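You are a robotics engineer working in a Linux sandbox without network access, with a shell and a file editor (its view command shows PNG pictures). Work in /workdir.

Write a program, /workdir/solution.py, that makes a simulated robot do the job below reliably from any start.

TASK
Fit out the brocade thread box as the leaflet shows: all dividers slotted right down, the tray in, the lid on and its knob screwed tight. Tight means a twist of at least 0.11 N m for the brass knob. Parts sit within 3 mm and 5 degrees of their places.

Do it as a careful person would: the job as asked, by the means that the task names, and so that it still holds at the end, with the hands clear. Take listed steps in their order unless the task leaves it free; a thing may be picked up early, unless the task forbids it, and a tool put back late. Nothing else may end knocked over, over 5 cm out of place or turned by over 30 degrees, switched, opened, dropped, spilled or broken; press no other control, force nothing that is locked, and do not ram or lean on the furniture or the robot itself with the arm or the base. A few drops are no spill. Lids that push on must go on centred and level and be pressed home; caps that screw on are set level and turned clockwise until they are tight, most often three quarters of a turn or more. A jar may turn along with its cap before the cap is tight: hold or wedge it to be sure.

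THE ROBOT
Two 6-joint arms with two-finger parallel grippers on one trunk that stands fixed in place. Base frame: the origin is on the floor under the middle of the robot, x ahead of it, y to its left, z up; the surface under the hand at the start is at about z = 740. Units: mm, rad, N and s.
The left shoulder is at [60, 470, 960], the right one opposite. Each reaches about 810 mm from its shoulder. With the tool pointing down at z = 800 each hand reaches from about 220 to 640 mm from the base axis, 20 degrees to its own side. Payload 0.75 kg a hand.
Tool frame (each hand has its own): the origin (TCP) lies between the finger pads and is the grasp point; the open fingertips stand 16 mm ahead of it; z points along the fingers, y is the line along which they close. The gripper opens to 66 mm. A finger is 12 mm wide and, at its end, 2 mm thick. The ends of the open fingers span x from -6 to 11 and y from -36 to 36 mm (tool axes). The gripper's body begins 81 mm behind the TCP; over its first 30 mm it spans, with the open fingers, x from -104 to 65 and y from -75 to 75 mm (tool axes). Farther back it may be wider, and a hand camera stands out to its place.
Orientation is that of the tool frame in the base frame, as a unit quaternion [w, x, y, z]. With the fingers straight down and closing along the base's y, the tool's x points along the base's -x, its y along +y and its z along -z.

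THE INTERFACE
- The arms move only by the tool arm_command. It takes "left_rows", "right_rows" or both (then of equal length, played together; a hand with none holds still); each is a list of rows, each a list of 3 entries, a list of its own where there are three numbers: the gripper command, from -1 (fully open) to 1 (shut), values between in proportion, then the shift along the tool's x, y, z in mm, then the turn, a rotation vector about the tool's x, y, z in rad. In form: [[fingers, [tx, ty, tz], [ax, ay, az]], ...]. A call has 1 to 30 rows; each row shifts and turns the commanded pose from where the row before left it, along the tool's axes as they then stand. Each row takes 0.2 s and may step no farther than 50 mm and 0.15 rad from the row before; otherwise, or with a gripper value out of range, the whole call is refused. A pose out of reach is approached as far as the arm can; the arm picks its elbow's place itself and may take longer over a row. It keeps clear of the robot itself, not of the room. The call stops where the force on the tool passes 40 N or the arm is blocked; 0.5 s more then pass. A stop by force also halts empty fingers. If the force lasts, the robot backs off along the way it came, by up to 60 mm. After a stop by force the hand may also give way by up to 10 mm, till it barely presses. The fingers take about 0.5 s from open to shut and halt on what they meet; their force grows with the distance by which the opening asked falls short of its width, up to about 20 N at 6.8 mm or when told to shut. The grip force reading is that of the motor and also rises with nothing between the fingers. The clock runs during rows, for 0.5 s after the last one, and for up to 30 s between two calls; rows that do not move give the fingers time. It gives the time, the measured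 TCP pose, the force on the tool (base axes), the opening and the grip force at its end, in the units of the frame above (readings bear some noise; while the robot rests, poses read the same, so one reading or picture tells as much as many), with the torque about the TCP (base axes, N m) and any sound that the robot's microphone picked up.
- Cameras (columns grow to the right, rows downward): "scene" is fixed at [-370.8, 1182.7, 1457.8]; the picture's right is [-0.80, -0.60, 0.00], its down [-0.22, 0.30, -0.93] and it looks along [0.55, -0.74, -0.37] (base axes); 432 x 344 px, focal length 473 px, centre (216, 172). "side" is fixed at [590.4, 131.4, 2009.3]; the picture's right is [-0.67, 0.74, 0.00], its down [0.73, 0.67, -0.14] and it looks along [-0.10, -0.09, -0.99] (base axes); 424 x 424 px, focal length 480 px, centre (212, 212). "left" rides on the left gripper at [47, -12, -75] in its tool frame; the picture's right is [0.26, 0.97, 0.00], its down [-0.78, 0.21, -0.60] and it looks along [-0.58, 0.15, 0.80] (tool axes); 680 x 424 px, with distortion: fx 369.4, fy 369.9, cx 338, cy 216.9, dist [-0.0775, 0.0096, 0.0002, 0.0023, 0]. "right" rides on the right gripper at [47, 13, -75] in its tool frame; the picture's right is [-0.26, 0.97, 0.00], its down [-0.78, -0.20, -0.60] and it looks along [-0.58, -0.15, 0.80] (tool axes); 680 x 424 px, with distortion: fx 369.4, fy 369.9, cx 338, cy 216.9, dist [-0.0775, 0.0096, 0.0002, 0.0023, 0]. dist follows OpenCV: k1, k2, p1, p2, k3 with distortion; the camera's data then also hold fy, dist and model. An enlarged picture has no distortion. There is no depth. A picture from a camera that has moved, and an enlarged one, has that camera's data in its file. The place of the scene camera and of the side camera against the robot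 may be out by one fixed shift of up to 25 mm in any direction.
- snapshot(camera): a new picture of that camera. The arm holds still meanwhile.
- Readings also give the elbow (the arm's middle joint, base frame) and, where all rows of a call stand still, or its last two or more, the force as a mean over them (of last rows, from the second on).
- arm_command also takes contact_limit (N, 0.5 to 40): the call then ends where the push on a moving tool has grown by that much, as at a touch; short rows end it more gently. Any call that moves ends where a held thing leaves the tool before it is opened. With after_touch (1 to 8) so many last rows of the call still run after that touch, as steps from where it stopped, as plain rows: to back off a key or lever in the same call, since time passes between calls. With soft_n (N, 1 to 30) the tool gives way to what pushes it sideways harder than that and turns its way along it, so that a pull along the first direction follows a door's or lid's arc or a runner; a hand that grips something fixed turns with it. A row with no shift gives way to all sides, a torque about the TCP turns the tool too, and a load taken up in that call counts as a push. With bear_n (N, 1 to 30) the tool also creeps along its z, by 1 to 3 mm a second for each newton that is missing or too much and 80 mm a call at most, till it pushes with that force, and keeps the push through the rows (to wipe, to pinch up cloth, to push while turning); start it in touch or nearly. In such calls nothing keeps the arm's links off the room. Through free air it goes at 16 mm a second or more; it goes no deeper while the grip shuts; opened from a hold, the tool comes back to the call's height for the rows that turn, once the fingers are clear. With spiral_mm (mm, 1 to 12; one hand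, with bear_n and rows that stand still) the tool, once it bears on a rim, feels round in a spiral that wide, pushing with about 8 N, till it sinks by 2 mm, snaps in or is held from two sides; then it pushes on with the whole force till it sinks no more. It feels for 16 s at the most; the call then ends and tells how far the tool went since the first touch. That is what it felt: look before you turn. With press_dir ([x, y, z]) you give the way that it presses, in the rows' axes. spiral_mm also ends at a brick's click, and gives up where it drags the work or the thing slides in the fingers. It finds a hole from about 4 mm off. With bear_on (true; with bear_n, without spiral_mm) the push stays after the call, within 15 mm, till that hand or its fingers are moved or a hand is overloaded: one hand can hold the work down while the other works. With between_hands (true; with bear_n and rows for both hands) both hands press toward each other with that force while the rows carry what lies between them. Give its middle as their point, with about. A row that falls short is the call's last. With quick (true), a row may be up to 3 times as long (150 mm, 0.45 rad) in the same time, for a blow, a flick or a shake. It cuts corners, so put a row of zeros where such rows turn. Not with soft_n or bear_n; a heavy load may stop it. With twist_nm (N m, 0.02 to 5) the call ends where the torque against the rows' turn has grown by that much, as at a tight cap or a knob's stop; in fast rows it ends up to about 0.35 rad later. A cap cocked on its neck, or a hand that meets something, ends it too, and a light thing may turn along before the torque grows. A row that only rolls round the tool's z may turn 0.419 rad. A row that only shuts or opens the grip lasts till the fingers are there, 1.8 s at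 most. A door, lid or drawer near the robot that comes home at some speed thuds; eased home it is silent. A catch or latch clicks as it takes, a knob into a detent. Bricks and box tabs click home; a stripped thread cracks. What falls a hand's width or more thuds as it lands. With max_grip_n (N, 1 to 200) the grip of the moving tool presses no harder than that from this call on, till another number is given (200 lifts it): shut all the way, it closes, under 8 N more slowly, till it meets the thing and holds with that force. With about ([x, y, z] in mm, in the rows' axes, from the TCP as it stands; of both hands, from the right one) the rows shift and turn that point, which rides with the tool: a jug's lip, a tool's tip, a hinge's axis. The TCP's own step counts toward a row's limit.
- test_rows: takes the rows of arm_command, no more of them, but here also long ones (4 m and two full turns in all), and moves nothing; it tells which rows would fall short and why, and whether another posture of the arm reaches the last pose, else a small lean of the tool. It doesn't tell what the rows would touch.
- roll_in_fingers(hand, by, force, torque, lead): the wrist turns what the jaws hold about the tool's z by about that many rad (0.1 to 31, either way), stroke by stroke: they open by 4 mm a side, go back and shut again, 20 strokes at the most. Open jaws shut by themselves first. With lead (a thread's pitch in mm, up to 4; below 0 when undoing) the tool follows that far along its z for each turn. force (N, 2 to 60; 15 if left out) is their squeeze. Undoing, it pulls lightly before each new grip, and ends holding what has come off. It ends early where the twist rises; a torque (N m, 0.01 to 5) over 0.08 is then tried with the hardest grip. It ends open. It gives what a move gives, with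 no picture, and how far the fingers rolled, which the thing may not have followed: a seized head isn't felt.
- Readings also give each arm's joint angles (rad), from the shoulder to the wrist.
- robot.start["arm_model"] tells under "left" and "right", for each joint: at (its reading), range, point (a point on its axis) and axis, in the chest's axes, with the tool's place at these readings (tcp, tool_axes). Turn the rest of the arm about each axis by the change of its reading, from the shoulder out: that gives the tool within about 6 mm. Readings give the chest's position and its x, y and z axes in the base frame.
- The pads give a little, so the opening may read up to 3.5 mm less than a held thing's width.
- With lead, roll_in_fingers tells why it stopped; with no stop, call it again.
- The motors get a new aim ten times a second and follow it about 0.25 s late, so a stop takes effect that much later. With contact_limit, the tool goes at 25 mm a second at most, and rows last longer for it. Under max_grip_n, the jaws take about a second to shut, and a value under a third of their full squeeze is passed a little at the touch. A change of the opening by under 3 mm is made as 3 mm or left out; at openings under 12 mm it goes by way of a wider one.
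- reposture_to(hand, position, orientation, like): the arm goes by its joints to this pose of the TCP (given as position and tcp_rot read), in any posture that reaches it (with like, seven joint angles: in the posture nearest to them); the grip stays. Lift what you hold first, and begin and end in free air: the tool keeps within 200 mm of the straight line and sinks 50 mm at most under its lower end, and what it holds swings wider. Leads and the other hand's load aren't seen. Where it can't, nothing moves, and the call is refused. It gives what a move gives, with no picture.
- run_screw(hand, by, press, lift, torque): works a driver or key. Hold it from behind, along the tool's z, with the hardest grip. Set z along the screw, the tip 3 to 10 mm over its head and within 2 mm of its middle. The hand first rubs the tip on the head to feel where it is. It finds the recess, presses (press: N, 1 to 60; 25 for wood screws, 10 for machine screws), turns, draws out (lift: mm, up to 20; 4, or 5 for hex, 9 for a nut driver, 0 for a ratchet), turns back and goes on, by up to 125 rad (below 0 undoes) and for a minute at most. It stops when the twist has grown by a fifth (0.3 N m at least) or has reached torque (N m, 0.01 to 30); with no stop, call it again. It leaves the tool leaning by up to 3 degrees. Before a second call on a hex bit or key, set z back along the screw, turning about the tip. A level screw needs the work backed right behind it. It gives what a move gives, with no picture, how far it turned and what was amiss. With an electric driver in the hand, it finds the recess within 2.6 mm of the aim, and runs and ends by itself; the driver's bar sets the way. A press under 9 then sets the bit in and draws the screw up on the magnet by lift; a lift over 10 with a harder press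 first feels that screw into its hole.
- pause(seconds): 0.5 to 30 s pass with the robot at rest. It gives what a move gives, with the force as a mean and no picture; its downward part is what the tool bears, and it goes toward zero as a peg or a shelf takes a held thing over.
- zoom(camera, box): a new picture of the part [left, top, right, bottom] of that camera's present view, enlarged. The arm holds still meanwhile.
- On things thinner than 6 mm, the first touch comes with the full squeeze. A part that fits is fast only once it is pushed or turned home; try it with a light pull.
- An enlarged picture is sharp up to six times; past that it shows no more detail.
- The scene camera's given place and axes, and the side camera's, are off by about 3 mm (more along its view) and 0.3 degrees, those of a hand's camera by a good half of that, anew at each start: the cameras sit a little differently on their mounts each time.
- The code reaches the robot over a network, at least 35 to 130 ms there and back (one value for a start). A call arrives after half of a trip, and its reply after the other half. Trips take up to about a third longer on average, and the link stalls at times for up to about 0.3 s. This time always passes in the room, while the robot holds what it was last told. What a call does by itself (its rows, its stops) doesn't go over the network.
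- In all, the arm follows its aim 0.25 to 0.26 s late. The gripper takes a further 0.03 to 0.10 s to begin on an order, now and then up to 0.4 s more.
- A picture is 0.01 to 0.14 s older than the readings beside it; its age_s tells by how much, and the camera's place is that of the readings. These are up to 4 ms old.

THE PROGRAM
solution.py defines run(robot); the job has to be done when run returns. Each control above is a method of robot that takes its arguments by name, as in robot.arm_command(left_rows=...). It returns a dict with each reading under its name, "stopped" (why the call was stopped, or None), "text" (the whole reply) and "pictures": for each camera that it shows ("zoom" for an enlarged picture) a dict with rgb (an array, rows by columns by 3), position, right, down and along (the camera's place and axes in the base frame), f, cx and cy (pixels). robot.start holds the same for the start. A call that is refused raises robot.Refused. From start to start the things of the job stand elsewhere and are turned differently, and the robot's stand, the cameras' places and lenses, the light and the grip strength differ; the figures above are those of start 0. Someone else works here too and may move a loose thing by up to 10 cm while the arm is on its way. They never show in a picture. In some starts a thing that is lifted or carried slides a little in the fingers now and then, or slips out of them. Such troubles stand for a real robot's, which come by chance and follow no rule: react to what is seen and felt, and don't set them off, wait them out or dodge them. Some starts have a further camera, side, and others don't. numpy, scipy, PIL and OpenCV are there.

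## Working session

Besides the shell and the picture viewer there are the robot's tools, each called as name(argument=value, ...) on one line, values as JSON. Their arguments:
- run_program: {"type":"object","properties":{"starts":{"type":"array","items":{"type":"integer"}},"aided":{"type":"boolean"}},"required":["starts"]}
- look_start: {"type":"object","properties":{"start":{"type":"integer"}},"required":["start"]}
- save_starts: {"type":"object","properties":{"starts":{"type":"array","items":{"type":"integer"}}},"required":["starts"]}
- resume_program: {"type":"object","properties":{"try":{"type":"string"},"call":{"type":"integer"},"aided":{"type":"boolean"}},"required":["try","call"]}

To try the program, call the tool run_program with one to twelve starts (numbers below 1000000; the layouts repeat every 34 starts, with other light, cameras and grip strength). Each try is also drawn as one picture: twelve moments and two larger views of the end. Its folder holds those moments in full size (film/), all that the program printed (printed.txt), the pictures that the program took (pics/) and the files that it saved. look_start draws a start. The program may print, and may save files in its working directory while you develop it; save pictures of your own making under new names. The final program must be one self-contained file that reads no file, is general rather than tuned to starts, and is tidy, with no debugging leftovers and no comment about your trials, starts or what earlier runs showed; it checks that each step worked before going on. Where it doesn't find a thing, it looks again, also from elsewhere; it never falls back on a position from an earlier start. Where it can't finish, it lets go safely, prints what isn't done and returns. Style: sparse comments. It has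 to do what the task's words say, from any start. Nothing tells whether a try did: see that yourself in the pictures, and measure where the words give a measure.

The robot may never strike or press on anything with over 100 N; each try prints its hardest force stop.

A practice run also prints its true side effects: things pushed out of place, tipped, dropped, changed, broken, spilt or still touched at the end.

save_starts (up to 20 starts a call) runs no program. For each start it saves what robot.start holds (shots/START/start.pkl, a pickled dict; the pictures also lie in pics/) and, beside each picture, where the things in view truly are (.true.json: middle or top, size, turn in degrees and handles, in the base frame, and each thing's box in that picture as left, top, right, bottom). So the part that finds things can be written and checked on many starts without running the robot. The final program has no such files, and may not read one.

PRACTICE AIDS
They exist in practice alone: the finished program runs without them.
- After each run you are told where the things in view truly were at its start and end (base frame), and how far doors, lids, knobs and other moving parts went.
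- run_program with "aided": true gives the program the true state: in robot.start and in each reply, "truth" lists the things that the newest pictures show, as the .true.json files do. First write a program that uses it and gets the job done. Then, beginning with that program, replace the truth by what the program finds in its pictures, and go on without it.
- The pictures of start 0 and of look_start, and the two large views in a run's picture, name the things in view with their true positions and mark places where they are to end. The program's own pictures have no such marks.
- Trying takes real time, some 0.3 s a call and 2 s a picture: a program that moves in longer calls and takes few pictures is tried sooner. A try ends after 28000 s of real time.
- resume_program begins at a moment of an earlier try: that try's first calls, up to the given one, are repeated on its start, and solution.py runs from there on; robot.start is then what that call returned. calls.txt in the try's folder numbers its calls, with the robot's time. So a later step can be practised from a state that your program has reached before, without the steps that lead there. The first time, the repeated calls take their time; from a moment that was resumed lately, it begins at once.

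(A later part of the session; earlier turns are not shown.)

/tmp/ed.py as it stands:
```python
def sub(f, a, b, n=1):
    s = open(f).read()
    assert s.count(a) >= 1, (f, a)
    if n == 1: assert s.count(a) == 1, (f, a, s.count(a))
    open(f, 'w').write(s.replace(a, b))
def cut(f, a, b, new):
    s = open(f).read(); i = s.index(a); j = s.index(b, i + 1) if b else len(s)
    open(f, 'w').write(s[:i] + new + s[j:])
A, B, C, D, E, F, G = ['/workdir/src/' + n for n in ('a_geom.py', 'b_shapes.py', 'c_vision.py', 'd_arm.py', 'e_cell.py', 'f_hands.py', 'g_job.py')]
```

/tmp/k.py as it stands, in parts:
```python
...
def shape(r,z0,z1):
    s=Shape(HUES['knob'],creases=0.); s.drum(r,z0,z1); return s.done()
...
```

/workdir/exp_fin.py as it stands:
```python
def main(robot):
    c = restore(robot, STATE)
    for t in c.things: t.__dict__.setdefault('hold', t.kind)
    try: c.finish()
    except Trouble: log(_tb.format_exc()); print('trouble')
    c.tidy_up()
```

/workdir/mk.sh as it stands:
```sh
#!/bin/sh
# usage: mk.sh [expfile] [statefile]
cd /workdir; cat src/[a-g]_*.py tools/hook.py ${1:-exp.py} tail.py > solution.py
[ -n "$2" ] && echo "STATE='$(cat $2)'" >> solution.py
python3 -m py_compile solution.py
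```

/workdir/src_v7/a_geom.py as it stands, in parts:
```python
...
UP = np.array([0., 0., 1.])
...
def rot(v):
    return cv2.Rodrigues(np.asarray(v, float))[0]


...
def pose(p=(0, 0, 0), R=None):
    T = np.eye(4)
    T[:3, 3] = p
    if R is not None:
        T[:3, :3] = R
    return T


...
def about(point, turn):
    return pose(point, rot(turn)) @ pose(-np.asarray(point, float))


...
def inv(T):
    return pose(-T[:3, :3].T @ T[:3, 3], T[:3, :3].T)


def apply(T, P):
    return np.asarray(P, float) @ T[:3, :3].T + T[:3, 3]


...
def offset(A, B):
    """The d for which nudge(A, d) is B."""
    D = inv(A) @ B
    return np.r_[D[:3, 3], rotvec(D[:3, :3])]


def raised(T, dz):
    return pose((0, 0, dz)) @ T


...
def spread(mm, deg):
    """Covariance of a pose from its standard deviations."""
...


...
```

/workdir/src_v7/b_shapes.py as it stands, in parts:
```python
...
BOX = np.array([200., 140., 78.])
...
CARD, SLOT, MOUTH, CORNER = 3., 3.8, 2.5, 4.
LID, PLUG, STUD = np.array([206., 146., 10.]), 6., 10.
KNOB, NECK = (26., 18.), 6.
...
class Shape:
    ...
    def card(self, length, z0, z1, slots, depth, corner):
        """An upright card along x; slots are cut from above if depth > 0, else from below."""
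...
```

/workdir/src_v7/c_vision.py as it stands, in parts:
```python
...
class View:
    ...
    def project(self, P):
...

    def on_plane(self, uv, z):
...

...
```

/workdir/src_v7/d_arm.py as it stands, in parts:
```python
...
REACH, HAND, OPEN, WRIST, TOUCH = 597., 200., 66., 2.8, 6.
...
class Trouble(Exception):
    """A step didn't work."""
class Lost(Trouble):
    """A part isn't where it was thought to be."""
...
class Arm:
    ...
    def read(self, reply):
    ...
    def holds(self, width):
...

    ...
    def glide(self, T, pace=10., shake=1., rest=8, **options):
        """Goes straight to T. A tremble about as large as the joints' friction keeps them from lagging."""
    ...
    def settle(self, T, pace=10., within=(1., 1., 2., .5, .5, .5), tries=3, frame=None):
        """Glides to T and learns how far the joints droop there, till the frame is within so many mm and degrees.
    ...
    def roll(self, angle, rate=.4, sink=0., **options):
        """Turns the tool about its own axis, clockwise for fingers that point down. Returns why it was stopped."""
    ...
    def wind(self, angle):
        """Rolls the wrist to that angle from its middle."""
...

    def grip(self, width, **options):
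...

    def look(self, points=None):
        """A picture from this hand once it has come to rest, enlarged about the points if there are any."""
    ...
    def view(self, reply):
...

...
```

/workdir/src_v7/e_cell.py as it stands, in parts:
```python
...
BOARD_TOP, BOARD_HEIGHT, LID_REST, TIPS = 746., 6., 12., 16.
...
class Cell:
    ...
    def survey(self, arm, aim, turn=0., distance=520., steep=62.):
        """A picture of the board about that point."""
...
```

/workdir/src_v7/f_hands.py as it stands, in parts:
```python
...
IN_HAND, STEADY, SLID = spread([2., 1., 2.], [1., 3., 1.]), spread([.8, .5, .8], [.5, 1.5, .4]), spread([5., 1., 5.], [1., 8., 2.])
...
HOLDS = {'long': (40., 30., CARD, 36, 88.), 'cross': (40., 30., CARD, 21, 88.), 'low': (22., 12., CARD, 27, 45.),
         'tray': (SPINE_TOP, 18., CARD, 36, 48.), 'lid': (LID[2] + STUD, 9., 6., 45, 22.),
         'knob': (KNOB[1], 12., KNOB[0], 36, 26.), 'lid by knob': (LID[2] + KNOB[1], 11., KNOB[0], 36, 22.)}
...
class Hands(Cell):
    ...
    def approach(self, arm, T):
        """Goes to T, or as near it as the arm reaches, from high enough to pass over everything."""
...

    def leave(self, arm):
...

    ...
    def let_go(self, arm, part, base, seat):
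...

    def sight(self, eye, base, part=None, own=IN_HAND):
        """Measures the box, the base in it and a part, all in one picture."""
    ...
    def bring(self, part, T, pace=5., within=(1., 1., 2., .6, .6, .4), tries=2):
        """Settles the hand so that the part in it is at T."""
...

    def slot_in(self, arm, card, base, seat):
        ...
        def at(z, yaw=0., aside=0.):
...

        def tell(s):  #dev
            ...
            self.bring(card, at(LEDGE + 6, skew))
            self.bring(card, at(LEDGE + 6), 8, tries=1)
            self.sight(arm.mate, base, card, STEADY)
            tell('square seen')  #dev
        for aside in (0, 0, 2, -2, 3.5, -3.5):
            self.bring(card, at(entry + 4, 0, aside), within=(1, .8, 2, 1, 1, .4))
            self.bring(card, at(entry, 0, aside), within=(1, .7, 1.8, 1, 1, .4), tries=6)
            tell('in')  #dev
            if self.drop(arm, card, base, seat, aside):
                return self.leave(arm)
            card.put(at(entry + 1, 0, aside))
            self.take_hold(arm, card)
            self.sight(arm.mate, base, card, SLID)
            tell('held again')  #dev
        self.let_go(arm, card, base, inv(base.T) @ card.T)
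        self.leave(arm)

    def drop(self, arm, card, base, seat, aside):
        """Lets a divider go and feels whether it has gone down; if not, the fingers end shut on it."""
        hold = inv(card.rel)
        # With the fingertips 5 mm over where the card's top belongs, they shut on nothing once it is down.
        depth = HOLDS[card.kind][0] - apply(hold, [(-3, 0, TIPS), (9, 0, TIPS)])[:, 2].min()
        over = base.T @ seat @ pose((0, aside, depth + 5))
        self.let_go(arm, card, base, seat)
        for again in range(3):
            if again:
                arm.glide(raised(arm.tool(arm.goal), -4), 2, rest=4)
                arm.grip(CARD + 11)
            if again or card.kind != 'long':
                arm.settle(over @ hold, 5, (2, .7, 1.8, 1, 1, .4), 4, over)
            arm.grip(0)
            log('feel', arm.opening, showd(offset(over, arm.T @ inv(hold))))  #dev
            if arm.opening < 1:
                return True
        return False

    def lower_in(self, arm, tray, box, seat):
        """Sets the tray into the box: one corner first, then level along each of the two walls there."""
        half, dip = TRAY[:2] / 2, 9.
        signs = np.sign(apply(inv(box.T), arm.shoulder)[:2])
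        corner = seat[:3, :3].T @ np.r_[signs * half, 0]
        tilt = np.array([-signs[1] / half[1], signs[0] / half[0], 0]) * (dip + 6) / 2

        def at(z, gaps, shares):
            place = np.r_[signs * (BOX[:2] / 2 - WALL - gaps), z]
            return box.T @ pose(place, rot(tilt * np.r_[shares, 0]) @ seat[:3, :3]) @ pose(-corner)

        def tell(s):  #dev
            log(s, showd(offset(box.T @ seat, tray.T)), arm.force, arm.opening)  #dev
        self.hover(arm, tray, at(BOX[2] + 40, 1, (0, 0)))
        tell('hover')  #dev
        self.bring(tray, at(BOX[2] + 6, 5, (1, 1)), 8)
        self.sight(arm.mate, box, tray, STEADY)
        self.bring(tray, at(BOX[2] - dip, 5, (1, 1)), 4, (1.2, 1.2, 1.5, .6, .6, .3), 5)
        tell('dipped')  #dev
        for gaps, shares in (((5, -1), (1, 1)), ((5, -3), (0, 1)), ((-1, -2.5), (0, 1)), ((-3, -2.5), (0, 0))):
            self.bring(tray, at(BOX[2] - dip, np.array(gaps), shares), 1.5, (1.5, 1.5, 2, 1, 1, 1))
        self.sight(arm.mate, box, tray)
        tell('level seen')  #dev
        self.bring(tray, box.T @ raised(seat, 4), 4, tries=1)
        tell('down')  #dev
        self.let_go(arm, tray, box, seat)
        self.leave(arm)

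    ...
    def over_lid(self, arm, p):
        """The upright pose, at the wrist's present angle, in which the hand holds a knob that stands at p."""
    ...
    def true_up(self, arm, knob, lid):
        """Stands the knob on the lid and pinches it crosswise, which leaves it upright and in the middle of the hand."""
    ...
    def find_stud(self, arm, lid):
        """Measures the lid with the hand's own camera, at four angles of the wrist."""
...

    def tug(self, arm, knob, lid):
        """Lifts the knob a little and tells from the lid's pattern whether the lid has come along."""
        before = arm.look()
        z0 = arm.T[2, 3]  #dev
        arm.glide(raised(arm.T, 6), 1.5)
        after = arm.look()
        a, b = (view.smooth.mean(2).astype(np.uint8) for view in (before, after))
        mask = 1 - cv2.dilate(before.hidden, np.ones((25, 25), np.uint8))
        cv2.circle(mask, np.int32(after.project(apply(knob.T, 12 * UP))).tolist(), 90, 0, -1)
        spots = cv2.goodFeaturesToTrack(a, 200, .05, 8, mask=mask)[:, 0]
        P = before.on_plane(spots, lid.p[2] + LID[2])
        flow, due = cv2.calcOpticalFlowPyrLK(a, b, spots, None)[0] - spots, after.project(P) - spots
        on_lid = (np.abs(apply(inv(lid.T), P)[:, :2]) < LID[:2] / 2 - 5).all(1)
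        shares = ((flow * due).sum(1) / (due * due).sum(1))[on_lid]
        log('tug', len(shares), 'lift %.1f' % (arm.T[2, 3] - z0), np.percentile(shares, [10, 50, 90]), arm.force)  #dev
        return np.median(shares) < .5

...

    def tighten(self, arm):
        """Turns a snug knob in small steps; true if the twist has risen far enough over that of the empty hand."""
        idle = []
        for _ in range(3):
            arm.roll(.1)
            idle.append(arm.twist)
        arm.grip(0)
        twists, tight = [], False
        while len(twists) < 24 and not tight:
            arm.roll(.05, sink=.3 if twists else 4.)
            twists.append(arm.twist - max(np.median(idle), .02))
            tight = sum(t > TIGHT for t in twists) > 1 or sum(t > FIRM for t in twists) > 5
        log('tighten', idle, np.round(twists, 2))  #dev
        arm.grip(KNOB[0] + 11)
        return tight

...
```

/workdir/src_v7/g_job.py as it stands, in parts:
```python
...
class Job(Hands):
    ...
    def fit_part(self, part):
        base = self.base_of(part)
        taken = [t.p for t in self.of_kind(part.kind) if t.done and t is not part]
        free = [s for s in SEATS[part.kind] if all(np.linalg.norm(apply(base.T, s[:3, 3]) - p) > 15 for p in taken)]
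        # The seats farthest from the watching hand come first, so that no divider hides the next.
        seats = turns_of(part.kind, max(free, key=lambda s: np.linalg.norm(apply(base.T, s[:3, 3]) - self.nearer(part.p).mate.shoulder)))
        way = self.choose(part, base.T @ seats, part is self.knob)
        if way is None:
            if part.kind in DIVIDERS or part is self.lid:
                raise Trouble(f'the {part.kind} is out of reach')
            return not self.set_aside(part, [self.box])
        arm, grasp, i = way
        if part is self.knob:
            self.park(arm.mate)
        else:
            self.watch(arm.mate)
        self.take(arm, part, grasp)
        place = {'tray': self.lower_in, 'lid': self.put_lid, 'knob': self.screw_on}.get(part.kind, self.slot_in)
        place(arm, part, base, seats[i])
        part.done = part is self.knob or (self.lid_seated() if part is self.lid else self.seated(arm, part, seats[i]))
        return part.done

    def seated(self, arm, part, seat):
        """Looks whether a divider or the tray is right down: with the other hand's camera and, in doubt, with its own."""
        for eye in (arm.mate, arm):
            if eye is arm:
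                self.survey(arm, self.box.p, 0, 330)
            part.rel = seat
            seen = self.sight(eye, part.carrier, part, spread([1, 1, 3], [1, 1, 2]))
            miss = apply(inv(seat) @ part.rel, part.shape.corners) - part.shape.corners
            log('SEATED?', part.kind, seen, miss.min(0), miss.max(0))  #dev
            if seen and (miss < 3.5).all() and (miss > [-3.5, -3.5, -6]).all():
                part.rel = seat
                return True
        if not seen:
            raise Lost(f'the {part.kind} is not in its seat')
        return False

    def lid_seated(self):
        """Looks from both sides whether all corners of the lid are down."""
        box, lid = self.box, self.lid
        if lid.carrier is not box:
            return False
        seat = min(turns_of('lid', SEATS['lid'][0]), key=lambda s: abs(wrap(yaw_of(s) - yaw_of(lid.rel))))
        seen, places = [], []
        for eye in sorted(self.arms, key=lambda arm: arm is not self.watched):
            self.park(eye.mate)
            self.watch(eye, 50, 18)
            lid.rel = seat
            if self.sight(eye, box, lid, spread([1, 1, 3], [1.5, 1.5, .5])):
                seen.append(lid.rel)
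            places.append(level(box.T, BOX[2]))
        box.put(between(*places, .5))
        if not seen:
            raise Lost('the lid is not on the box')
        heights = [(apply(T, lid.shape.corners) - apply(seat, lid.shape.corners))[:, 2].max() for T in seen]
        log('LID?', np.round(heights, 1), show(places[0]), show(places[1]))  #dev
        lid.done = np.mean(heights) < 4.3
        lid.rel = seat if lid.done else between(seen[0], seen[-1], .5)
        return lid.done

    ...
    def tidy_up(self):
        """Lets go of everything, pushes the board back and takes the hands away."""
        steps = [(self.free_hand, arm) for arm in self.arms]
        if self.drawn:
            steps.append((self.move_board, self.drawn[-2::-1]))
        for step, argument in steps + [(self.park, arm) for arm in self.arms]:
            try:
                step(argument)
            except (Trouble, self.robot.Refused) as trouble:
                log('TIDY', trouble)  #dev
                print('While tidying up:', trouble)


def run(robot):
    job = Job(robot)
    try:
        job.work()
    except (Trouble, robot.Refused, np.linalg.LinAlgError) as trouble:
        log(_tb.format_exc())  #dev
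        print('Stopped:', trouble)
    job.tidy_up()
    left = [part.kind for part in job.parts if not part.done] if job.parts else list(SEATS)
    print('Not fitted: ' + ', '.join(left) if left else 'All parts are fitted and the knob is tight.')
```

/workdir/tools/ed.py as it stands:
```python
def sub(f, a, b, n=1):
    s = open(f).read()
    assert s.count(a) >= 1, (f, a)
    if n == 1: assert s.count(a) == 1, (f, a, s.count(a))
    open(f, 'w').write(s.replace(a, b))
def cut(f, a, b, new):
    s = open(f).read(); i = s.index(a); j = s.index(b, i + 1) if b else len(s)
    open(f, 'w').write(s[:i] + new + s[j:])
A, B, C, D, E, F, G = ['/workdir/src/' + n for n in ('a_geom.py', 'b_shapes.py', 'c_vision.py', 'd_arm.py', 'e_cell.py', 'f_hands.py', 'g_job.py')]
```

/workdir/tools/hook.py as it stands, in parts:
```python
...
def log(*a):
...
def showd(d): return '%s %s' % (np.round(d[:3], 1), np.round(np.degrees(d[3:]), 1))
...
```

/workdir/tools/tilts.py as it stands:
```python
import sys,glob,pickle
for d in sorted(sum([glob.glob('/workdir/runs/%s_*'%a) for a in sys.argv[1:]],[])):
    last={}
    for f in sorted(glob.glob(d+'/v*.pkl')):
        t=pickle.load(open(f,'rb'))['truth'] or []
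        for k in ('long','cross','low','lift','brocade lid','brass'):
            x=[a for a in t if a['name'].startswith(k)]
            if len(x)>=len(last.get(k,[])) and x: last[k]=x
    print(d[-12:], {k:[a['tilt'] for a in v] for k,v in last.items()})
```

```bash
cd /workdir && python3 tools/tilts.py 042 043; grep CHECKPOINT runs/043_start149/log.txt; grep CHECKPOINT runs/043_start150/log.txt;  grep CHECKPOINT runs/043_start152/log.txt; grep CHECKPOINT runs/043_start153/log.txt
```

```text
042_start142 {'long': [0, 0], 'cross': [0, 0, 0], 'low': [6, 0, 0], 'lift': [0], 'brocade lid': [0], 'brass': [0]}
043_start148 {'long': [0, 0], 'cross': [0, 0, 0], 'low': [0, 0, 0], 'lift': [0], 'brocade lid': [0], 'brass': [0]}
043_start149 {'long': [0, 0], 'cross': [0, 1, 0], 'low': [8, 8, 8], 'lift': [0], 'brocade lid': [0], 'brass': [0]}
043_start150 {'long': [0, 0], 'cross': [0, 0, 0], 'low': [0, 3, 6], 'lift': [0], 'brocade lid': [0], 'brass': [0]}
043_start151 {'long': [0, 0], 'cross': [0, 0, 0], 'low': [0, 0, 0], 'lift': [0], 'brocade lid': [0], 'brass': [0]}
043_start152 {'long': [0, 0], 'cross': [0, 0, 0], 'low': [7, 0, 0], 'lift': [0], 'brocade lid': [0], 'brass': [0]}
043_start153 {'long': [0, 0], 'cross': [0, 0, 0], 'low': [0, 1, 3], 'lift': [0], 'brocade lid': [0], 'brass': [0]}
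043_start154 {'long': [0, 0], 'cross': [0, 0, 0], 'low': [0, 1, 0], 'lift': [0], 'brocade lid': [0], 'brass': [0]}
043_start155 {'long': [0, 0], 'cross': [0, 0, 0], 'low': [0, 2, 4], 'lift': [0], 'brocade lid': [0], 'brass': [0]}
 173.8 c91 CHECKPOINT 91 looked
 342.3 c182 CHECKPOINT 182 long
 416.5 c217 CHECKPOINT 217 long
 489.2 c253 CHECKPOINT 253 cross
 557.1 c287 CHECKPOINT 287 cross
 630.4 c323 CHECKPOINT 323 cross
 704.8 c359 CHECKPOINT 359 tray
 251.1 c140 CHECKPOINT 140 looked
 427.8 c234 CHECKPOINT 234 long
 501.0 c269 CHECKPOINT 269 long
 561.0 c301 CHECKPOINT 301 cross
 632.8 c337 CHECKPOINT 337 cross
 696.0 c370 CHECKPOINT 370 cross
 777.8 c410 CHECKPOINT 410 tray
 880.6 c461 CHECKPOINT 461 low
 941.6 c493 CHECKPOINT 493 low
 995.5 c522 CHECKPOINT 522 low
1047.0 c550 CHECKPOINT 550 lid
1136.5 c590 CHECKPOINT 590 knob
1438.9 c736 CHECKPOINT 736 end
 175.4 c90 CHECKPOINT 90 looked
 356.8 c182 CHECKPOINT 182 long
 427.9 c215 CHECKPOINT 215 long
 488.7 c246 CHECKPOINT 246 cross
 558.8 c280 CHECKPOINT 280 cross
 636.2 c317 CHECKPOINT 317 cross
 719.0 c356 CHECKPOINT 356 tray
 806.6 c397 CHECKPOINT 397 low
 866.7 c427 CHECKPOINT 427 low
 925.7 c457 CHECKPOINT 457 low
 979.8 c485 CHECKPOINT 485 lid
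1066.5 c523 CHECKPOINT 523 knob
1366.4 c663 CHECKPOINT 663 end
 167.6 c90 CHECKPOINT 90 looked
 331.8 c180 CHECKPOINT 180 long
 402.8 c214 CHECKPOINT 214 long
 463.7 c246 CHECKPOINT 246 cross
 530.9 c280 CHECKPOINT 280 cross
 600.6 c315 CHECKPOINT 315 cross
 669.3 c349 CHECKPOINT 349 tray
 772.7 c398 CHECKPOINT 398 low
 829.3 c428 CHECKPOINT 428 low
 899.0 c463 CHECKPOINT 463 low
 957.4 c493 CHECKPOINT 493 lid
1050.5 c535 CHECKPOINT 535 knob
1792.9 c938 CHECKPOINT 938 end
```

```bash
cd /workdir && python3 tools/lg.py 043:149 359 420 'TEXT' | cut -c1-170 | head -70; for s in 148 150 151 152 153 154 155; do python3 tools/lg.py 043:$s 0 2000 '' 'level seen|dipped' ; done
```

```text
359 fit v070 box 0.92/274/284 [399.6 41.3 744.8] 72.7 t0.2 step [-0.6 0 0.1] [0 -0.1 -0.3] true [404, 41] 746 -108 0
359 fit v070 cross 0.81/80/86 [385.4 -3.2 748.9] -18.1 t0.3 step [-0.3 0.2 0.2] [-0.1 0.1 -0.9] true [390, -4] 750 161 0
359 SEATED? cross True [-0.33 -0.72 0.08] [-0.19 1.29 0.33]
359 CHECKPOINT 359 tray
359 ===== tray right cost 10.3 lean 18
364 fit v071 tray 0.67/361/491 [455.2 -217.3 743.2] 74 t0.1 step [0.9 -1.2 -1.4] [0.1 0 -0.2] true [459, -218] 746 -106 0
367 fit v072 tray 0.62/157/219 [454.9 -217.5 744] 74 t0.1 step [0.8 0.3 -0.7] [0 0 0] true [459, -218] 746 -106 0
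369 settle 0 [-1.8 2.7 -0.7] [0.6 0.4 0.1] [0 0.9 0.2]
370 settle 1 [-2.4 0 -2.4] [-0.1 0.6 -0.1] [-1.6 -0.1 -1.1]
371 settle 2 [-0.3 -0.2 0] [0.1 0.3 -0.1] [-0.8 -0.7 -0.1]
372 settle 0 [1.4 0.4 1] [0.1 0 0.2] [2.2 0 0]
372 at grasp [-1 -1.2 -0.7] [-0.1 -0.1 -0.2]
374 fit v073 tray 0.47/32/51 [454.4 -217.8 743.9] 74.3 t0.1 step [0 0.3 -0.7] [-0.1 0 0.3] true [459, -218] 746 -106 0
375 shut 2.6 [0.9 0.1 0.5]
376 lift 2.6 [0.9 0.8 0.7] [-0.1 0 0.1] [-0.2 0 -1.4]
379 settle 0 [1.9 -2.2 -1] [-0.6 -0.5 -0.3] [-3.7 -3.8 -1.3]
381 fit v074 box 0.85/219/227 [399 42.2 744.8] 72.6 t0.2 step [0.6 0.8 0] [0 0 -0.2] true [404, 41] 746 -108 0
381 fit v074 tray 0.52/214/351 [403 39.9 859.3] 72.3 t1 step [1.4 -0.6 -2.6] [-0.4 -0.1 -0.1] true [406, 40] 860 -108 1
381 fit v074 tray 0.53/214/351 [403.2 39.8 859.2] 72.3 t1 step [1.3 -0.8 -2.8] [-0.5 -0.1 -0.1] true [406, 40] 860 -108 1
381 hover [-0.8 -4.2 70.5] [-1.1 0.4 -0.2] [-2.6 -4.1 -1] 2.6
382 settle 0 [0.1 -0.1 -0.2] [-0.2 0 -0.3] [0.1 1.1 -0.5]
384 fit v075 box 0.84/201/207 [399.1 41.5 745.3] 72.6 t0.1 step [-0.6 -0.3 0.5] [0 0.1 0] true [404, 41] 746 -108 0
384 fit v075 tray 0.54/227/352 [404.1 43.1 844] 72.7 t8.5 step [-0.9 -0.1 0.4] [-0.2 0.2 0.1] true [406, 43] 830 -107 8
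384 fit v075 tray 0.55/231/352 [404.2 43 843.9] 72.7 t8.5 step [-0.9 -0.2 0.3] [-0.2 0.2 0] true [406, 43] 830 -107 8
385 settle 0 [-1 -1.8 -1.5] [-0.2 0.1 -0.1] [-0.9 -0.4 -1.4]
386 settle 1 [0.3 1 -1.8] [0.1 -0.1 0] [1.4 2.6 -1.7]
387 settle 2 [-0.3 0.6 -1.1] [-0.2 0.1 -0.1] [1.7 2.2 -1.4]
387 dipped [3.2 -2.7 38.8] [-6.9 -4.5 -0.1] [1.7 2.2 -1.4] 2.6
388 settle 0 [-0.1 -0.8 0.2] [-0.1 0 -0.3] [0.8 0.8 -1.9]
389 settle 0 [-0.1 0.6 0.2] [-0.1 0.1 0.2] [-0.3 -0.8 -1.2]
390 settle 0 [1.6 -0.2 2.9] [-0.1 -0.3 0] [2.7 1.5 -0.7]
391 settle 1 [1.5 0 0.6] [0 -0.1 -0.1] [1.2 2 0.1]
392 settle 0 [1.2 -1 4.2] [0 -0.5 -0.6] [1.8 2.4 3.4]
393 settle 1 [0.8 -1 3.1] [0.2 -0.6 -0.5] [-0.7 0.7 4]
395 fit v076 box 0.78/172/194 [397.6 40.2 744.8] 72.1 t0.1 step [-1.7 1 -0.5] [-0.1 -0.1 -0.5] true [403, 39] 746 -108 0
395 fit v076 tray 0.50/209/351 [395.1 39.6 818.6] 72.4 t3.1 step [0.1 0.9 1.2] [2.7 0.8 0.3] true [400, 39] 817 -108 3
395 fit v076 tray 0.50/209/351 [395.1 39.6 818.6] 72.4 t3.1 step [0.1 1 1.2] [2.7 0.8 0.3] true [400, 39] 817 -108 3
395 level seen [-1.3 2.2 29.7] [3.1 0.2 0.3] [0.6 0.2 3.4] 2.6
396 LOST a part slipped out of the right hand
403 fit v077 tray 0.07/6/80 [422.3 33.9 744.3] 72.7 t0.2 step [4.4 -1 -0.3] [0 -0.2 0.7] true [405, 40] 790 -108 0
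403 fit v077 tray 0.15/38/144 [416.1 39.4 739] 74.2 t1.9 step [30 0.2 -5.7] [0.1 -1.9 -3.8] true [405, 40] 790 -108 0
403 fit v077 tray 0.39/186/366 [644 -118.4 746.2] 95.3 t0.7 step [1.2 -4.2 1.6] [0.4 0.6 -0.7] true [405, 40] 790 -108 0
403 fit v077 tray 0.01/1/83 [416.1 -2.1 743.6] 71.6 t0.5 step [9.4 -3.3 -1] [-0.1 -0.5 -0.4] true [405, 40] 790 -108 0
403 fit v077 tray 0.08/24/249 [361.6 45 747] 74.8 t0.5 step [-4.3 -3.1 2.4] [-0.3 0.3 2.8] true [405, 40] 790 -108 0
403 fit v077 tray 0.37/167/357 [643.6 -118.2 744.8] 94.9 t0.8 step [21.3 -5.9 0.2] [-0.6 -0.5 -1.1] true [405, 40] 790 -108 0
403 fit v077 tray 0.11/20/111 [412.4 33.9 741.7] 71.7 t0.6 step [-0.4 8.5 -2.9] [0.6 0.2 11.7] true [405, 40] 790 -108 0
403 fit v077 tray 0.38/169/365 [640.9 -116.7 747.6] 94.7 t0.7 step [14.4 -9.4 3] [-0.6 -0.3 10.7] true [405, 40] 790 -108 0
407 fit v078 tray 0.19/49/187 [407.2 62.9 745] 72.1 t0.2 step [1.9 3.6 0.4] [0.1 -0.1 0.1] true [405, 40] 790 -108 0
407 fit v078 tray 0.36/126/276 [404 60.8 770.6] 71.4 t3.2 step [21 2.6 26] [0.6 -3.1 -0.6] true [405, 40] 790 -108 0
407 fit v078 tray 0.35/132/292 [623.1 -125.1 748] 95.4 t0.2 step [-5.4 -2.6 3.3] [-0.1 -0.1 -0.6] true [405, 40] 790 -108 0
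407 fit v078 tray 0.21/101/415 [564.4 -138.9 744] 94.5 t0.5 step [-8.3 6.5 -0.7] [0.2 0.4 -1.5] true [405, 40] 790 -108 0
407 fit v078 tray 0.24/66/205 [409.9 65 752.1] 71.3 t0.9 step [4.2 2.6 7.4] [0 -0.9 11.3] true [405, 40] 790 -108 0
407 fit v078 tray 0.18/86/361 [575.8 -129.7 751] 95.2 t1.4 step [20.3 -5.8 6.4] [-0.9 -1.1 5.2] true [405, 40] 790 -108 0
407 fit v078 tray 0.12/59/379 [580.9 -185.2 747.5] 96.9 t0.7 step [-6.3 -10.3 2.9] [-0.6 0.4 0.9] true [405, 40] 790 -108 0
407 fit v078 tray 0.33/45/101 [632.5 -120.9 739] 93.6 t1.1 step [-10.6 -3.6 -5.7] [0.3 1.1 9.6] true [405, 40] 790 -108 0
410 fit v079 tray 0.23/33/92 [417.2 73.8 740.8] 71.6 t0.4 step [-6.8 0.8 -3.8] [0.1 0.4 -0.4] true [405, 40] 790 -108 0
410 fit v079 tray 0.33/109/253 [631.1 -121.5 740.8] 94.4 t0.7 step [-1.5 -11.1 -3.8] [0.6 -0.3 4.4] true [405, 40] 790 -108 0
410 fit v079 tray 0.31/100/257 [631 -121.5 740.4] 96.2 t0.6 step [-1.7 -0.7 -4.3] [0.5 -0.3 -5.8] true [405, 40] 790 -108 0
410 fit v079 tray 0.12/16/85 [437.3 129 742.8] 69.8 t0.2 step [-2.1 2.1 -1.9] [0 0.2 3.8] true [405, 40] 790 -108 0
410 fit v079 tray 0.25/82/299 [537.8 385.7 734.6] 6.6 t0.8 step [-2.6 -4.1 -10] [-0.8 0 0.6] true [405, 40] 790 -108 0
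410 fit v079 tray 0.22/67/275 [522.6 381.5 736.7] 8.5 t0.8 step [-13 16.4 -7.9] [-0.2 0.8 -9.5] true [405, 40] 790 -108 0
410 fit v079 tray 0.18/75/391 [543.6 331.7 738.6] 8.2 t0.9 step [-5.9 3 -6] [0.1 0.9 -3.8] true [405, 40] 790 -108 0
410 fit v079 tray 0.34/46/101 [417.8 80.4 750.1] 73.4 t0.8 step [10.1 3.3 5.4] [0.2 -0.8 -10.6] true [405, 40] 790 -108 0
413 fit v080 tray 0.43/196/343 [636.6 -143 750.7] 96.1 t1.1 step [6.3 -7.3 6.1] [0 -1.1 0.1] true [405, 40] 790 -108 0
413 fit v080 tray 0.42/105/189 [643.4 -140.9 742] 96 t0.3 step [-11.2 -2.2 -2.6] [0.1 0.2 0] true [405, 40] 790 -108 0
413 fit v080 tray 0.38/142/276 [632.4 -136.7 741.1] 83.5 t0.6 step [13.5 -1 -3.5] [0.6 -0.2 -0.5] true [405, 40] 790 -108 0
413 fit v080 tray 0.40/167/321 [642 -141.8 744.8] 95.4 t0.4 step [8.2 8 0.1] [0.1 -0.4 5.4] true [405, 40] 790 -108 0
413 fit v080 tray 0.35/186/387 [643.9 -182.4 746.8] 96.3 t0.9 step [-1.1 6.5 2.1] [0.1 -0.9 -5.7] true [405, 40] 790 -108 0
413 fit v080 tray 0.29/158/403 [619.5 -215.1 742.7] 6.5 t0.4 step [0 4.9 -1.9] [0.3 0.2 0.5] true [405, 40] 790 -108 0
413 fit v080 tray 0.28/135/386 [610.2 -175.8 748.1] 5.1 t0.8 step [0.6 4.1 3.4] [0.8 -0.1 -0.9] true [405, 40] 790 -108 0
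402 dipped [3.5 -3 40.7] [-6.8 -4.5 -0.1] [0.9 0 -1.3] 2.6
409 level seen [0 0.5 27.3] [-0.1 -1.4 0.1] [-1.7 -2.2 -2.1] 2.6
441 dipped [3.2 -3.2 42.2] [-6.6 -4.8 0.1] [-1 -2.7 -1.4] 2.2
449 level seen [-0.2 0.3 26.4] [-1 1.7 0] [-1.9 -1.9 -1.5] 2.2
388 dipped [4.7 -4.7 43.4] [-7.1 -4.8 0.1] [1.7 2.2 -0.6] 2.6
394 level seen [-0.8 -0.3 25.9] [0 3.4 0.3] [1.9 0.6 -0.8] 2.6
383 dipped [4.1 -2.8 41.1] [-6.9 -4.6 0.2] [0 -0.2 -0.9] 2.8
391 level seen [-1.6 -1.2 26.5] [0 2.1 -0.1] [-2.4 -3.3 -2.2] 2.8
383 dipped [-3.7 2.8 41.7] [6.7 4.6 0] [1.3 0.7 0.6] 2.5
392 level seen [1 1.6 24.6] [0.1 -0.9 0] [-1.6 -2.5 -1] 2.5
383 dipped [4.1 -4.4 40.3] [-6.8 -4.8 0] [2.3 2.9 -0.5] 2.7
390 level seen [-1.7 -1 25.3] [0.1 2.7 0] [0.3 0.6 -1.3] 2.7
381 dipped [-2.6 2.2 41.2] [6.7 4.6 0] [-0.8 -1.2 -0.9] 2.6
387 level seen [0.7 0.4 25.3] [-0.1 -0.3 -0.1] [2.3 3.7 -0.9] 2.6
```

```bash
cd /workdir && cat > /tmp/e1.py <<'EOF'
exec(open('/workdir/tools/ed.py').read())
sub(F, """            if self.drop(arm, card, base, seat, aside):
                return self.leave(arm)
""", """            hold = inv(card.rel)
            if self.drop(arm, card, base, seat, aside):
                if card.kind == 'low':
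                    self.straighten(arm, card, hold)
                return self.leave(arm)
""")
sub(F, """    def lower_in(self""", """    def straighten(self, arm, card, hold):
        \"\"\"Pinches a low divider beside the tray's spine, as it can lean in its slot.\"\"\"
        T = card.T @ pose((22 * np.sign(hold[0, 0]), 0, 0)) @ hold
        arm.grip(CARD + 11)
        arm.glide(raised(T, HOLDS['low'][1] + 5), 6, rest=0)
        arm.settle(raised(T, 1), 4, (2.5, .6, 2, 1, 1, 1), 4, card.T)
        arm.grip(0)
        log('straighten', arm.opening, showd(offset(card.T, arm.T @ inv(T) @ card.T)), arm.force)  #dev
        arm.grip(CARD + 11)

    def lower_in(self""")
cut(F, """        self.bring(tray, at(BOX[2] + 6, 5, (1, 1)), 8)""", """        self.bring(tray, box.T @ raised(seat, 4), 4, tries=1)""",
"""        push = 2.
        for _ in range(5):
            self.bring(tray, at(BOX[2] + 6, 5, (1, 1)), 8)
            self.sight(arm.mate, box, tray, STEADY)
            self.bring(tray, at(BOX[2] - dip, 5, (1, 1)), 4, (1.2, 1.2, 1.5, .6, .6, .3), 5)
            tell('dipped')  #dev
            for gaps, shares in (((5, -1), (1, 1)), ((5, -push - .5), (0, 1)), ((-1, -push), (0, 1)), ((-3, -push), (0, 0))):
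                self.bring(tray, at(BOX[2] - dip, np.array(gaps), shares), 1.5, (1.5, 1.5, 2, 1, 1, 1))
            self.sight(arm.mate, box, tray)
            tell('level seen')  #dev
            # A long side that has stayed as high as the rim rides on it.
            near, far = apply(inv(box.T) @ tray.T, np.outer([1, -1], corner * [0, 1, 0]))[:, 2]
            log('sides', push, round(near, 1), round(far, 1))  #dev
            if max(near, far) < BOX[2] - 3.5:
                break
            push += 1.2 if far > near else -1.6
            self.bring(tray, at(BOX[2] + 8, 1, (0, 0)), 4, tries=1)
""")
cut(F, "    def tug(self", "    def tighten(self", '''    def tug(self, arm, knob, lid, lift):
        """Lifts the knob a little and tells from the lid's pattern what share of that way the lid has stayed behind."""
        before = arm.look()
        z0 = arm.T[2, 3]  #dev
        arm.glide(raised(arm.T, lift), 1.5)
        after = arm.look()
        a, b = (view.smooth.mean(2).astype(np.uint8) for view in (before, after))
        mask = 1 - cv2.dilate(before.hidden, np.ones((25, 25), np.uint8))
        cv2.circle(mask, np.int32(after.project(apply(knob.T, 12 * UP))).tolist(), 90, 0, -1)
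        spots = cv2.goodFeaturesToTrack(a, 200, .05, 8, mask=mask)
        if spots is None:
            return 1.
        spots = spots[:, 0]
        P = before.on_plane(spots, lid.p[2] + LID[2])
        flow, due = cv2.calcOpticalFlowPyrLK(a, b, spots, None)[0] - spots, after.project(P) - spots
        on_lid = (np.abs(apply(inv(lid.T), P)[:, :2]) < LID[:2] / 2 - 5).all(1)
        shares = ((flow * due).sum(1) / (due * due).sum(1))[on_lid]
        log('tug', len(shares), 'lift %.1f' % (arm.T[2, 3] - z0), np.percentile(shares, [10, 50, 90]), arm.force)  #dev
        return np.median(shares) if len(shares) else 1.

    def start_thread(self, arm, knob, lid):
        """Lowers the knob over the stud and turns it, till a light pull shows that the thread has caught."""
        for attempt in range(14):
            if attempt % 2 == 0:
                self.true_up(arm, knob, lid)
                self.find_stud(arm, lid)
            aside = rot([0, 0, 2.4 * attempt]) @ [1.2 * (attempt > 2), 0, LID[2]]
            T = self.over_lid(arm, apply(lid.T, aside))
            T = pose(apply(T, (0, 0, TIPS + NECK)) - apply(T, knob.rel[:3, 3])) @ T
            arm.settle(raised(T, STUD + 12), 6, (.7, .7, 1.5, .5, .5, 2))
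            arm.settle(raised(T, STUD + 4), 2, (.4, .4, 1.5, .5, .5, 2), 6)
            tell(self, arm, 'over')  #dev
            arm.glide(raised(T, 3), 1.5, rest=4)
            tell(self, arm, 'down')  #dev
            T = about(apply(T, knob.rel[:3, 3]), -1.6 * UP) @ T
            arm.glide(raised(T, 3), 14, rest=4)
            tell(self, arm, 'turned')  #dev
            behind = self.tug(arm, knob, lid, 6)
            if .25 < behind < .85:
                behind = self.tug(arm, knob, lid, 4)
            if behind < .5:
                arm.glide(raised(T, 5), 1.5)
                return
            arm.glide(raised(T, STUD + 12), 4, rest=2)
        raise Trouble('the knob does not start on its stud')

    def screw_on(self, arm, knob, lid, seat):
        """Sets the knob on its stud, runs it down in strokes and tightens it."""
        self.approach(arm, lid.T @ raised(seat, 45) @ inv(knob.rel))
        self.start_thread(arm, knob, lid)
        tell(self, arm, 'caught')  #dev
        p = np.r_[knob.p[:2], lid.p[2] + LID[2] + 1]
        self.let_go(arm, knob, lid, seat)
        for _ in range(12):
            self.rewind(arm, p)
            arm.grip(0)
            if not arm.holds(KNOB[0]):
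                raise Lost('the knob has come off its stud')
            snug = arm.roll(2 * WRIST, .3, 3., twist_nm=.06)
            log('stroke', bool(snug), arm.opening, arm.twist, arm.force, np.round(arm.T[:3, 3] - p, 1))  #dev
            arm.grip(KNOB[0] + 11)
            if snug and self.tighten(arm, p):
                return self.leave(arm)
        raise Lost('the knob does not get tight')

    def rewind(self, arm, p):
        """Turns the open hand back about the knob at p."""
        arm.wind(-WRIST)
        arm.settle(self.over_lid(arm, p), 5, (1, 1, 1.5, .5, .5, 2), 5)

''')
sub(F, "    def tighten(self, arm):", "    def tighten(self, arm, p):")
sub(F, "        idle = []\n", "        self.rewind(arm, p)\n        idle = []\n")
sub(G, """        place(arm, part, base, seats[i])
""", """        try:
            place(arm, part, base, seats[i])
        except Slipped:
            if part is self.knob or np.linalg.norm((part.p - apply(base.T, seats[i][:3, 3]))[:2]) > 15:
                raise
            self.let_go(arm, part, base, seats[i])
            self.leave(arm)
""")
sub(G, """        if not seen:
            raise Lost(f'the {part.kind} is not in its seat')
""", """        if not seen:
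            part.rel = raised(seat, 15)
            if not self.sight(arm, part.carrier, part, spread([3, 3, 10], [7, 7, 3])):
                raise Lost(f'the {part.kind} is not in its seat')
""")
sub(G, "    except (Trouble, robot.Refused, np.linalg.LinAlgError) as trouble:", "    except Exception as trouble:")
sub(G, "            except (Trouble, self.robot.Refused) as trouble:", "            except Exception as trouble:")
EOF
python3 /tmp/e1.py && ./mk.sh exp_fin.py runs/043_start149/state0359.b64 && ls runs/043_start149 | head -20
```

```text
calls.txt
film
film.png
joints.pkl
log.txt
pics
printed.txt
solution.py
state0091.b64
state0182.b64
state0217.b64
state0253.b64
state0287.b64
state0323.b64
state0359.b64
v001.jpg
v001.pkl
v002.jpg
v002.pkl
v003.jpg
```

```bash
cd /workdir && cat > /tmp/e2.py <<'EOF'
exec(open('/workdir/tools/ed.py').read())
cut(G, "        for eye in (arm.mate, arm):\n            if eye is arm:", "    def lid_seated", '''        near, wide = spread([1, 1, 3], [1, 1, 2]), spread([3, 3, 12], [7, 7, 3])
        for eye, own in ((arm.mate, near), (arm, near), (arm, wide)):
            if eye is arm:
                self.survey(arm, self.box.p, 0, 330)
            part.rel = seat
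            seen = self.sight(eye, part.carrier, part, own)
            miss = apply(inv(seat) @ part.rel, part.shape.corners) - part.shape.corners
            log('SEATED?', part.kind, seen, miss.min(0), miss.max(0))  #dev
            if seen and (miss < 3.5).all() and (miss > [-3.5, -3.5, -6]).all():
                part.rel = seat
                return True
            if seen and eye is arm:
                return False
        raise Lost(f'the {part.kind} is not in its seat')

''')
EOF
python3 /tmp/e2.py && ./mk.sh exp_fin.py runs/043_start149/state0359.b64
```

```text
(no output)
```

resume_program(try="043_start149", call=359, aided=true)

```text
start 149: the program ran to its end; ended at 1609 s after 447 calls; force stops 0; side effects: none; picture: runs/044_start149/film.png
truly, at the start (base frame, mm): low divider middle [465.0, 300.0, 757.0], turned -90.0 degrees; cross divider middle [505.0, 300.0, 766.0], turned -90.0 degrees; low divider middle [545.0, 300.0, 757.0], turned -90.0 degrees; cross divider middle [585.0, 300.0, 766.0], turned -90.0 degrees; long divider middle [625.0, 300.0, 766.0], turned -90.0 degrees; low divider middle [665.0, 300.0, 757.0], turned -90.0 degrees; cross divider middle [705.0, 300.0, 766.0], turned -90.0 degrees; long divider middle [745.0, 300.0, 766.0], turned -90.0 degrees; lift-out tray middle [505.0, -284.0, 759.0], turned -113.0 degrees; brocade lid middle [695.0, -220.0, 768.0], turned -92.0 degrees; brass knob middle [425.0, 10.0, 755.0], turned -135.0 degrees; brocade thread box middle [625.0, 40.0, 785.0], turned -90.0 degrees; cartonnage board middle [605.0, 40.0, 749.0], turned -90.0 degrees
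truly, at the end (base frame, mm): low divider middle [444.0, -43.0, 804.0], turned 151.0 degrees; cross divider middle [444.0, -44.0, 770.0], turned 152.0 degrees; low divider middle [466.0, -1.0, 805.0], turned -29.0 degrees; cross divider middle [466.0, -3.0, 770.0], turned -28.0 degrees; long divider middle [447.0, 8.0, 770.0], turned -118.0 degrees; low divider middle [489.0, 40.0, 804.0], turned -29.0 degrees; cross divider middle [488.0, 39.0, 770.0], turned -28.0 degrees; long divider middle [485.0, -13.0, 770.0], turned -118.0 degrees; lift-out tray middle [466.0, -2.0, 803.0], turned -118.0 degrees; brocade lid middle [466.0, -3.0, 828.0], turned -118.0 degrees; brass knob middle [466.0, -3.0, 838.0], turned 161.0 degrees
```

```bash
cd /workdir && python3 tools/lg.py 044:149 359 2000 'fit v|settle|TEXT' | cut -c1-190; python3 tools/tilts.py 044
```

```text
359 CHECKPOINT 359 tray
359 ===== tray right cost 10.3 lean 18
372 at grasp [-0.1 0.1 0.4] [-0.2 0.1 0]
375 shut 2.6 [0 0.1 0.2]
376 lift 2.6 [1.5 0.9 0.8] [0 0.2 0.2] [-1.2 0.3 -2.5]
381 hover [-0.1 -5.2 70] [-1.1 0.1 -0.2] [2.5 4.3 -0.6] 2.6
386 dipped [3.3 -3 41.3] [-6.8 -4.6 0] [-0.9 -2.3 -1.7] 2.6
392 level seen [0.1 0.3 26.1] [0.1 -0.6 0] [1.6 1.4 -0.7] 2.6
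392 sides 2 70.2 70.1
393 down [0.5 -0.1 2] [0 0 0.1] [3.8 4.4 -0.8] 2.6
398 SEATED? tray True [-0.81 -0.32 -0.42] [-0.3 0.58 0.54]
398 CHECKPOINT 398 low
398 ===== low left cost 6.5 lean 9
410 at grasp [0 -0.4 0] [0 0 0.1]
411 shut 2.3 [0.3 -0.5 0.4]
412 lift 2.3 [0.1 0.9 1] [-0.2 -0.1 0] [2.9 -0.1 -1.1]
417 hover [-1.4 -0.9 43.5] [-0.6 -0.5 0.3] [-0.4 -0.8 0.2] 1.7
421 in [-0.4 0.2 13] [0.1 0 -0.1] [-0.2 0.2 -1] 1.7
426 feel 0 [-1.6 0.3 -0.4] [0.1 0.5 -0.2]
430 straighten 2 [-0.6 0.5 0.3] [-0.1 0.1 -0.1] [2 -2.1 -0.3]
435 SEATED? low True [-0.19 -0.21 -0.31] [-0.12 -0.04 0.09]
435 CHECKPOINT 435 low
435 ===== low left cost 7.5 lean 6
445 at grasp [-0.5 0 0.5] [0.1 -0.1 0.1]
446 shut 2.3 [2.2 -1.3 0.4]
447 lift 2.3 [0.2 0.1 -1] [0 0 0.1] [1.1 -0.6 0.4]
453 hover [0.5 0.1 43.6] [-0.6 -0.6 0.4] [-1.1 2.5 -1.4] 2.3
459 in [0.1 0.5 13] [0.1 -0.1 0] [-0.6 -0.7 0] 2.3
465 feel 0 [-0.3 0.6 0.4] [0.1 -0.2 -0.2]
470 straighten 2 [-0.1 -0.6 0.5] [0.1 0 -0.2] [0.9 -1.1 -1.1]
475 SEATED? low True [0.46 -0.78 0.02] [0.54 0.16 0.34]
475 CHECKPOINT 475 low
475 ===== low left cost 10.1 lean 12
486 at grasp [1.1 -0.5 -0.2] [0 0.2 0]
487 shut 2.3 [0 0.6 -0.2]
488 lift 2.3 [0.3 -0.8 -0.5] [0.2 0.2 0.1] [-0.4 -0.8 -1.2]
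494 hover [1.2 0 44.4] [0.3 0.8 0.3] [1 0 -0.9] 2.0
497 in [-0.2 -0.2 14.4] [0 0 0.1] [-1.7 1.8 0.1] 2.0
500 feel 0 [1.1 0.1 0.2] [0 0 0.1]
504 straighten 2 [0.1 0.4 1.5] [0.1 0.1 0.2] [-2.1 2.5 0.3]
509 SEATED? low True [-0.53 -0.07 0.33] [-0.47 0.9 0.59]
509 CHECKPOINT 509 lid
509 ===== lid right cost 21.7 lean 27
521 at grasp [0.1 1.3 -1.5] [-0.2 0.1 0.3]
522 shut 4.6 [-3.5 -1.7 -0.6]
523 lift 4.6 [9 0.9 8.6] [-0.2 1.4 0.1] [-2.8 -0.9 -2.9]
530 down [8.5 -4.1 11.7] [-4.1 -4 0.1] [0.7 0.9 0.3] 4.6
531 rub [-3.5 0.5 -0.4] [-4.6 -3.8 0.4] [4.4 8.1 2.7] 4.6
532 rub [-1.1 -0.1 -0.7] [-4.6 -4 0.3] [-4.2 -7.6 3.9] 4.6
533 rub [-0.5 -0.3 -0.2] [-4.5 -3.8 0.3] [-4 -6.4 2.9] 4.6
546 LID? [2.1 3.7] [398.4 37.4 742.5] 72.4 t0 [398.4 37.4 742.5] 72.4 t0.0
546 CHECKPOINT 546 knob
546 ===== knob left cost 1.1 lean 0
553 LOST the knob is not where it was
562 ===== knob left cost 4 lean 0
571 at grasp [-1.3 0.9 -1.4] [-0.2 -0.4 0]
572 shut 24.6 [0.4 -0.7 0.2]
573 lift 24.6 [-0.9 0.6 -1.6] [-0.3 -0.2 0] [1.1 -0.3 -0.1]
582 KNOB stood [-20.2 27.1 2.4] t0.5 [0.2 0.6 3.2] 24.6 true (array([-19, 28, 10]), 0, [402, 37, 828], 0)
589 pinch 24.4 [-0.5 0.5 0.2] [0 -0.2 0]
595 pinch 24.4 [0.5 0 0.9] [-0.1 0 0.2]
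617 KNOB over [-0.1 -0.3 14.4] t0.1 [-0.4 1 -1.2] 24.4 true (array([0, 0, 25]), 0, [402, 37, 828], 0)
620 KNOB down [0.9 -2.2 7.8] t1 [0.9 -1.6 1.2] 24.1 true (array([1, -2, 19]), 5, [402, 37, 828], 0)
623 KNOB turned [0 -1.1 5] t0.3 [-1.9 2.6 -1.8] 24.1 true (array([0, 0, 16]), 0, [403, 36, 828], 0)
628 tug 181 lift 4.9 [-0.12 -0.03 0.29] [1.9 -2.8 -2.1]
631 KNOB caught [-1.1 0.1 5.7] t0.1 [-3.1 3.3 -2.5] 24.1 true (array([0, 0, 16]), 0, [402, 37, 829], 0)
638 stroke False 24.4 0.02 [0.6 0.1 -0.4] [0.5 -0.9 20.5]
644 stroke False 24.6 -0.01 [-0.7 -0.2 0.2] [-0.2 -1.8 21.1]
651 stroke False 24.4 0.05 [0.9 -0.9 1.6] [-0.6 -0.3 20.6]
656 stroke False 24.4 0.03 [1 -0.7 6.3] [0.5 -1.1 21.3]
663 stroke False 24.9 0.04 [-0.2 -1.3 -1] [-0.3 -1.4 20.8]
668 stroke False 24.4 0.06 [-0.3 -0.1 -0.6] [-0.2 -1.8 22]
675 STOPPED arm_command stopped in row 11 (left hand): the torque grew by the amount asked; the commanded pose is now the measured one
675 stroke True 24.4 -0.07 [1.1 -0.3 1] [-0.5 -0.8 20.7]
693 tighten [0.01, -0.02, 0.05] [0.1 0.13 0.14 0.08 0.14 0.21 0.15 0.16 0.2]
705 LID? [5.9 3.3] [396.8 38 742.5] 72.5 t0 [396.9 43.1 741.5] 65.8 t0.0
705 ===== lid left cost 0.1 lean 9
716 at grasp [1.2 -0.4 0.7] [-0.2 0.1 -0.3]
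717 shut 24.9 [1.2 -0.7 -0.1]
718 lift 24.9 [1.7 -0.5 3] [0.1 0.5 -0.1] [-1 1.5 -2.7]
725 down [-4.5 -7.2 9.3] [-5 3 -0.1] [0.7 -0.8 -0.7] 24.9
726 rub [0.8 0.8 4] [-5 3.3 0.1] [4.4 -7.3 2.5] 24.6
727 rub [0.9 1 3.9] [-5 3.3 0.1] [-2.3 4.3 1.7] 24.6
728 rub [0.9 1 3.9] [-4.8 3.1 0.1] [-2.9 4.8 1.3] 24.6
741 LID? [6.7 9.2] [389.5 43.7 746.3] 68.4 t0 [392.9 45.8 743.8] 66.7 t0.0
748 LID? [8.5 8.2] [393 46.1 744.6] 66.8 t0 [392.6 44 744.2] 66.8 t0.0
748 ===== lid left cost 0.1 lean 9
761 at grasp [0.8 -0.3 1.3] [-0.1 0.1 0.1]
762 shut 24.6 [0 -0.3 0]
763 lift 24.6 [2.5 0 6.1] [0.1 0.5 0.4] [1.8 -2.7 -3]
772 down [-6.4 -8.1 11.8] [-5 3.4 0.1] [0.1 -0.5 -0.5] 24.6
773 rub [2.1 4 1.5] [-5 3 -0.7] [3.6 -4.2 -0.7] 24.6
774 rub [0.2 0.5 -0.2] [-4.9 3 -0.3] [-5.3 6 1.1] 24.4
775 rub [0 0.2 -0.2] [-4.9 3 -0.3] [-4.9 6.6 1.3] 24.4
788 LID? [-0.8 1.5] [387.1 46.3 745.3] 70.5 t0 [390.5 48.5 743.6] 69.5 t0.0
788 CHECKPOINT 788 end
798 pinched rack 11.9 [0.1 -0.4 -0.4] [0.1 -0.2 0.2] [0.3 0 -0.3]
802 dragged [601.4 313.9 742] -89.5 t1.1 aim [603.5 302.1 744.9] -89.6 t0 11.9 [-4.9 4 -2.5]
044_start149 {'long': [0, 0], 'cross': [0, 0, 0], 'low': [0, 5, 0], 'lift': [0], 'brocade lid': [0], 'brass': [0]}
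```

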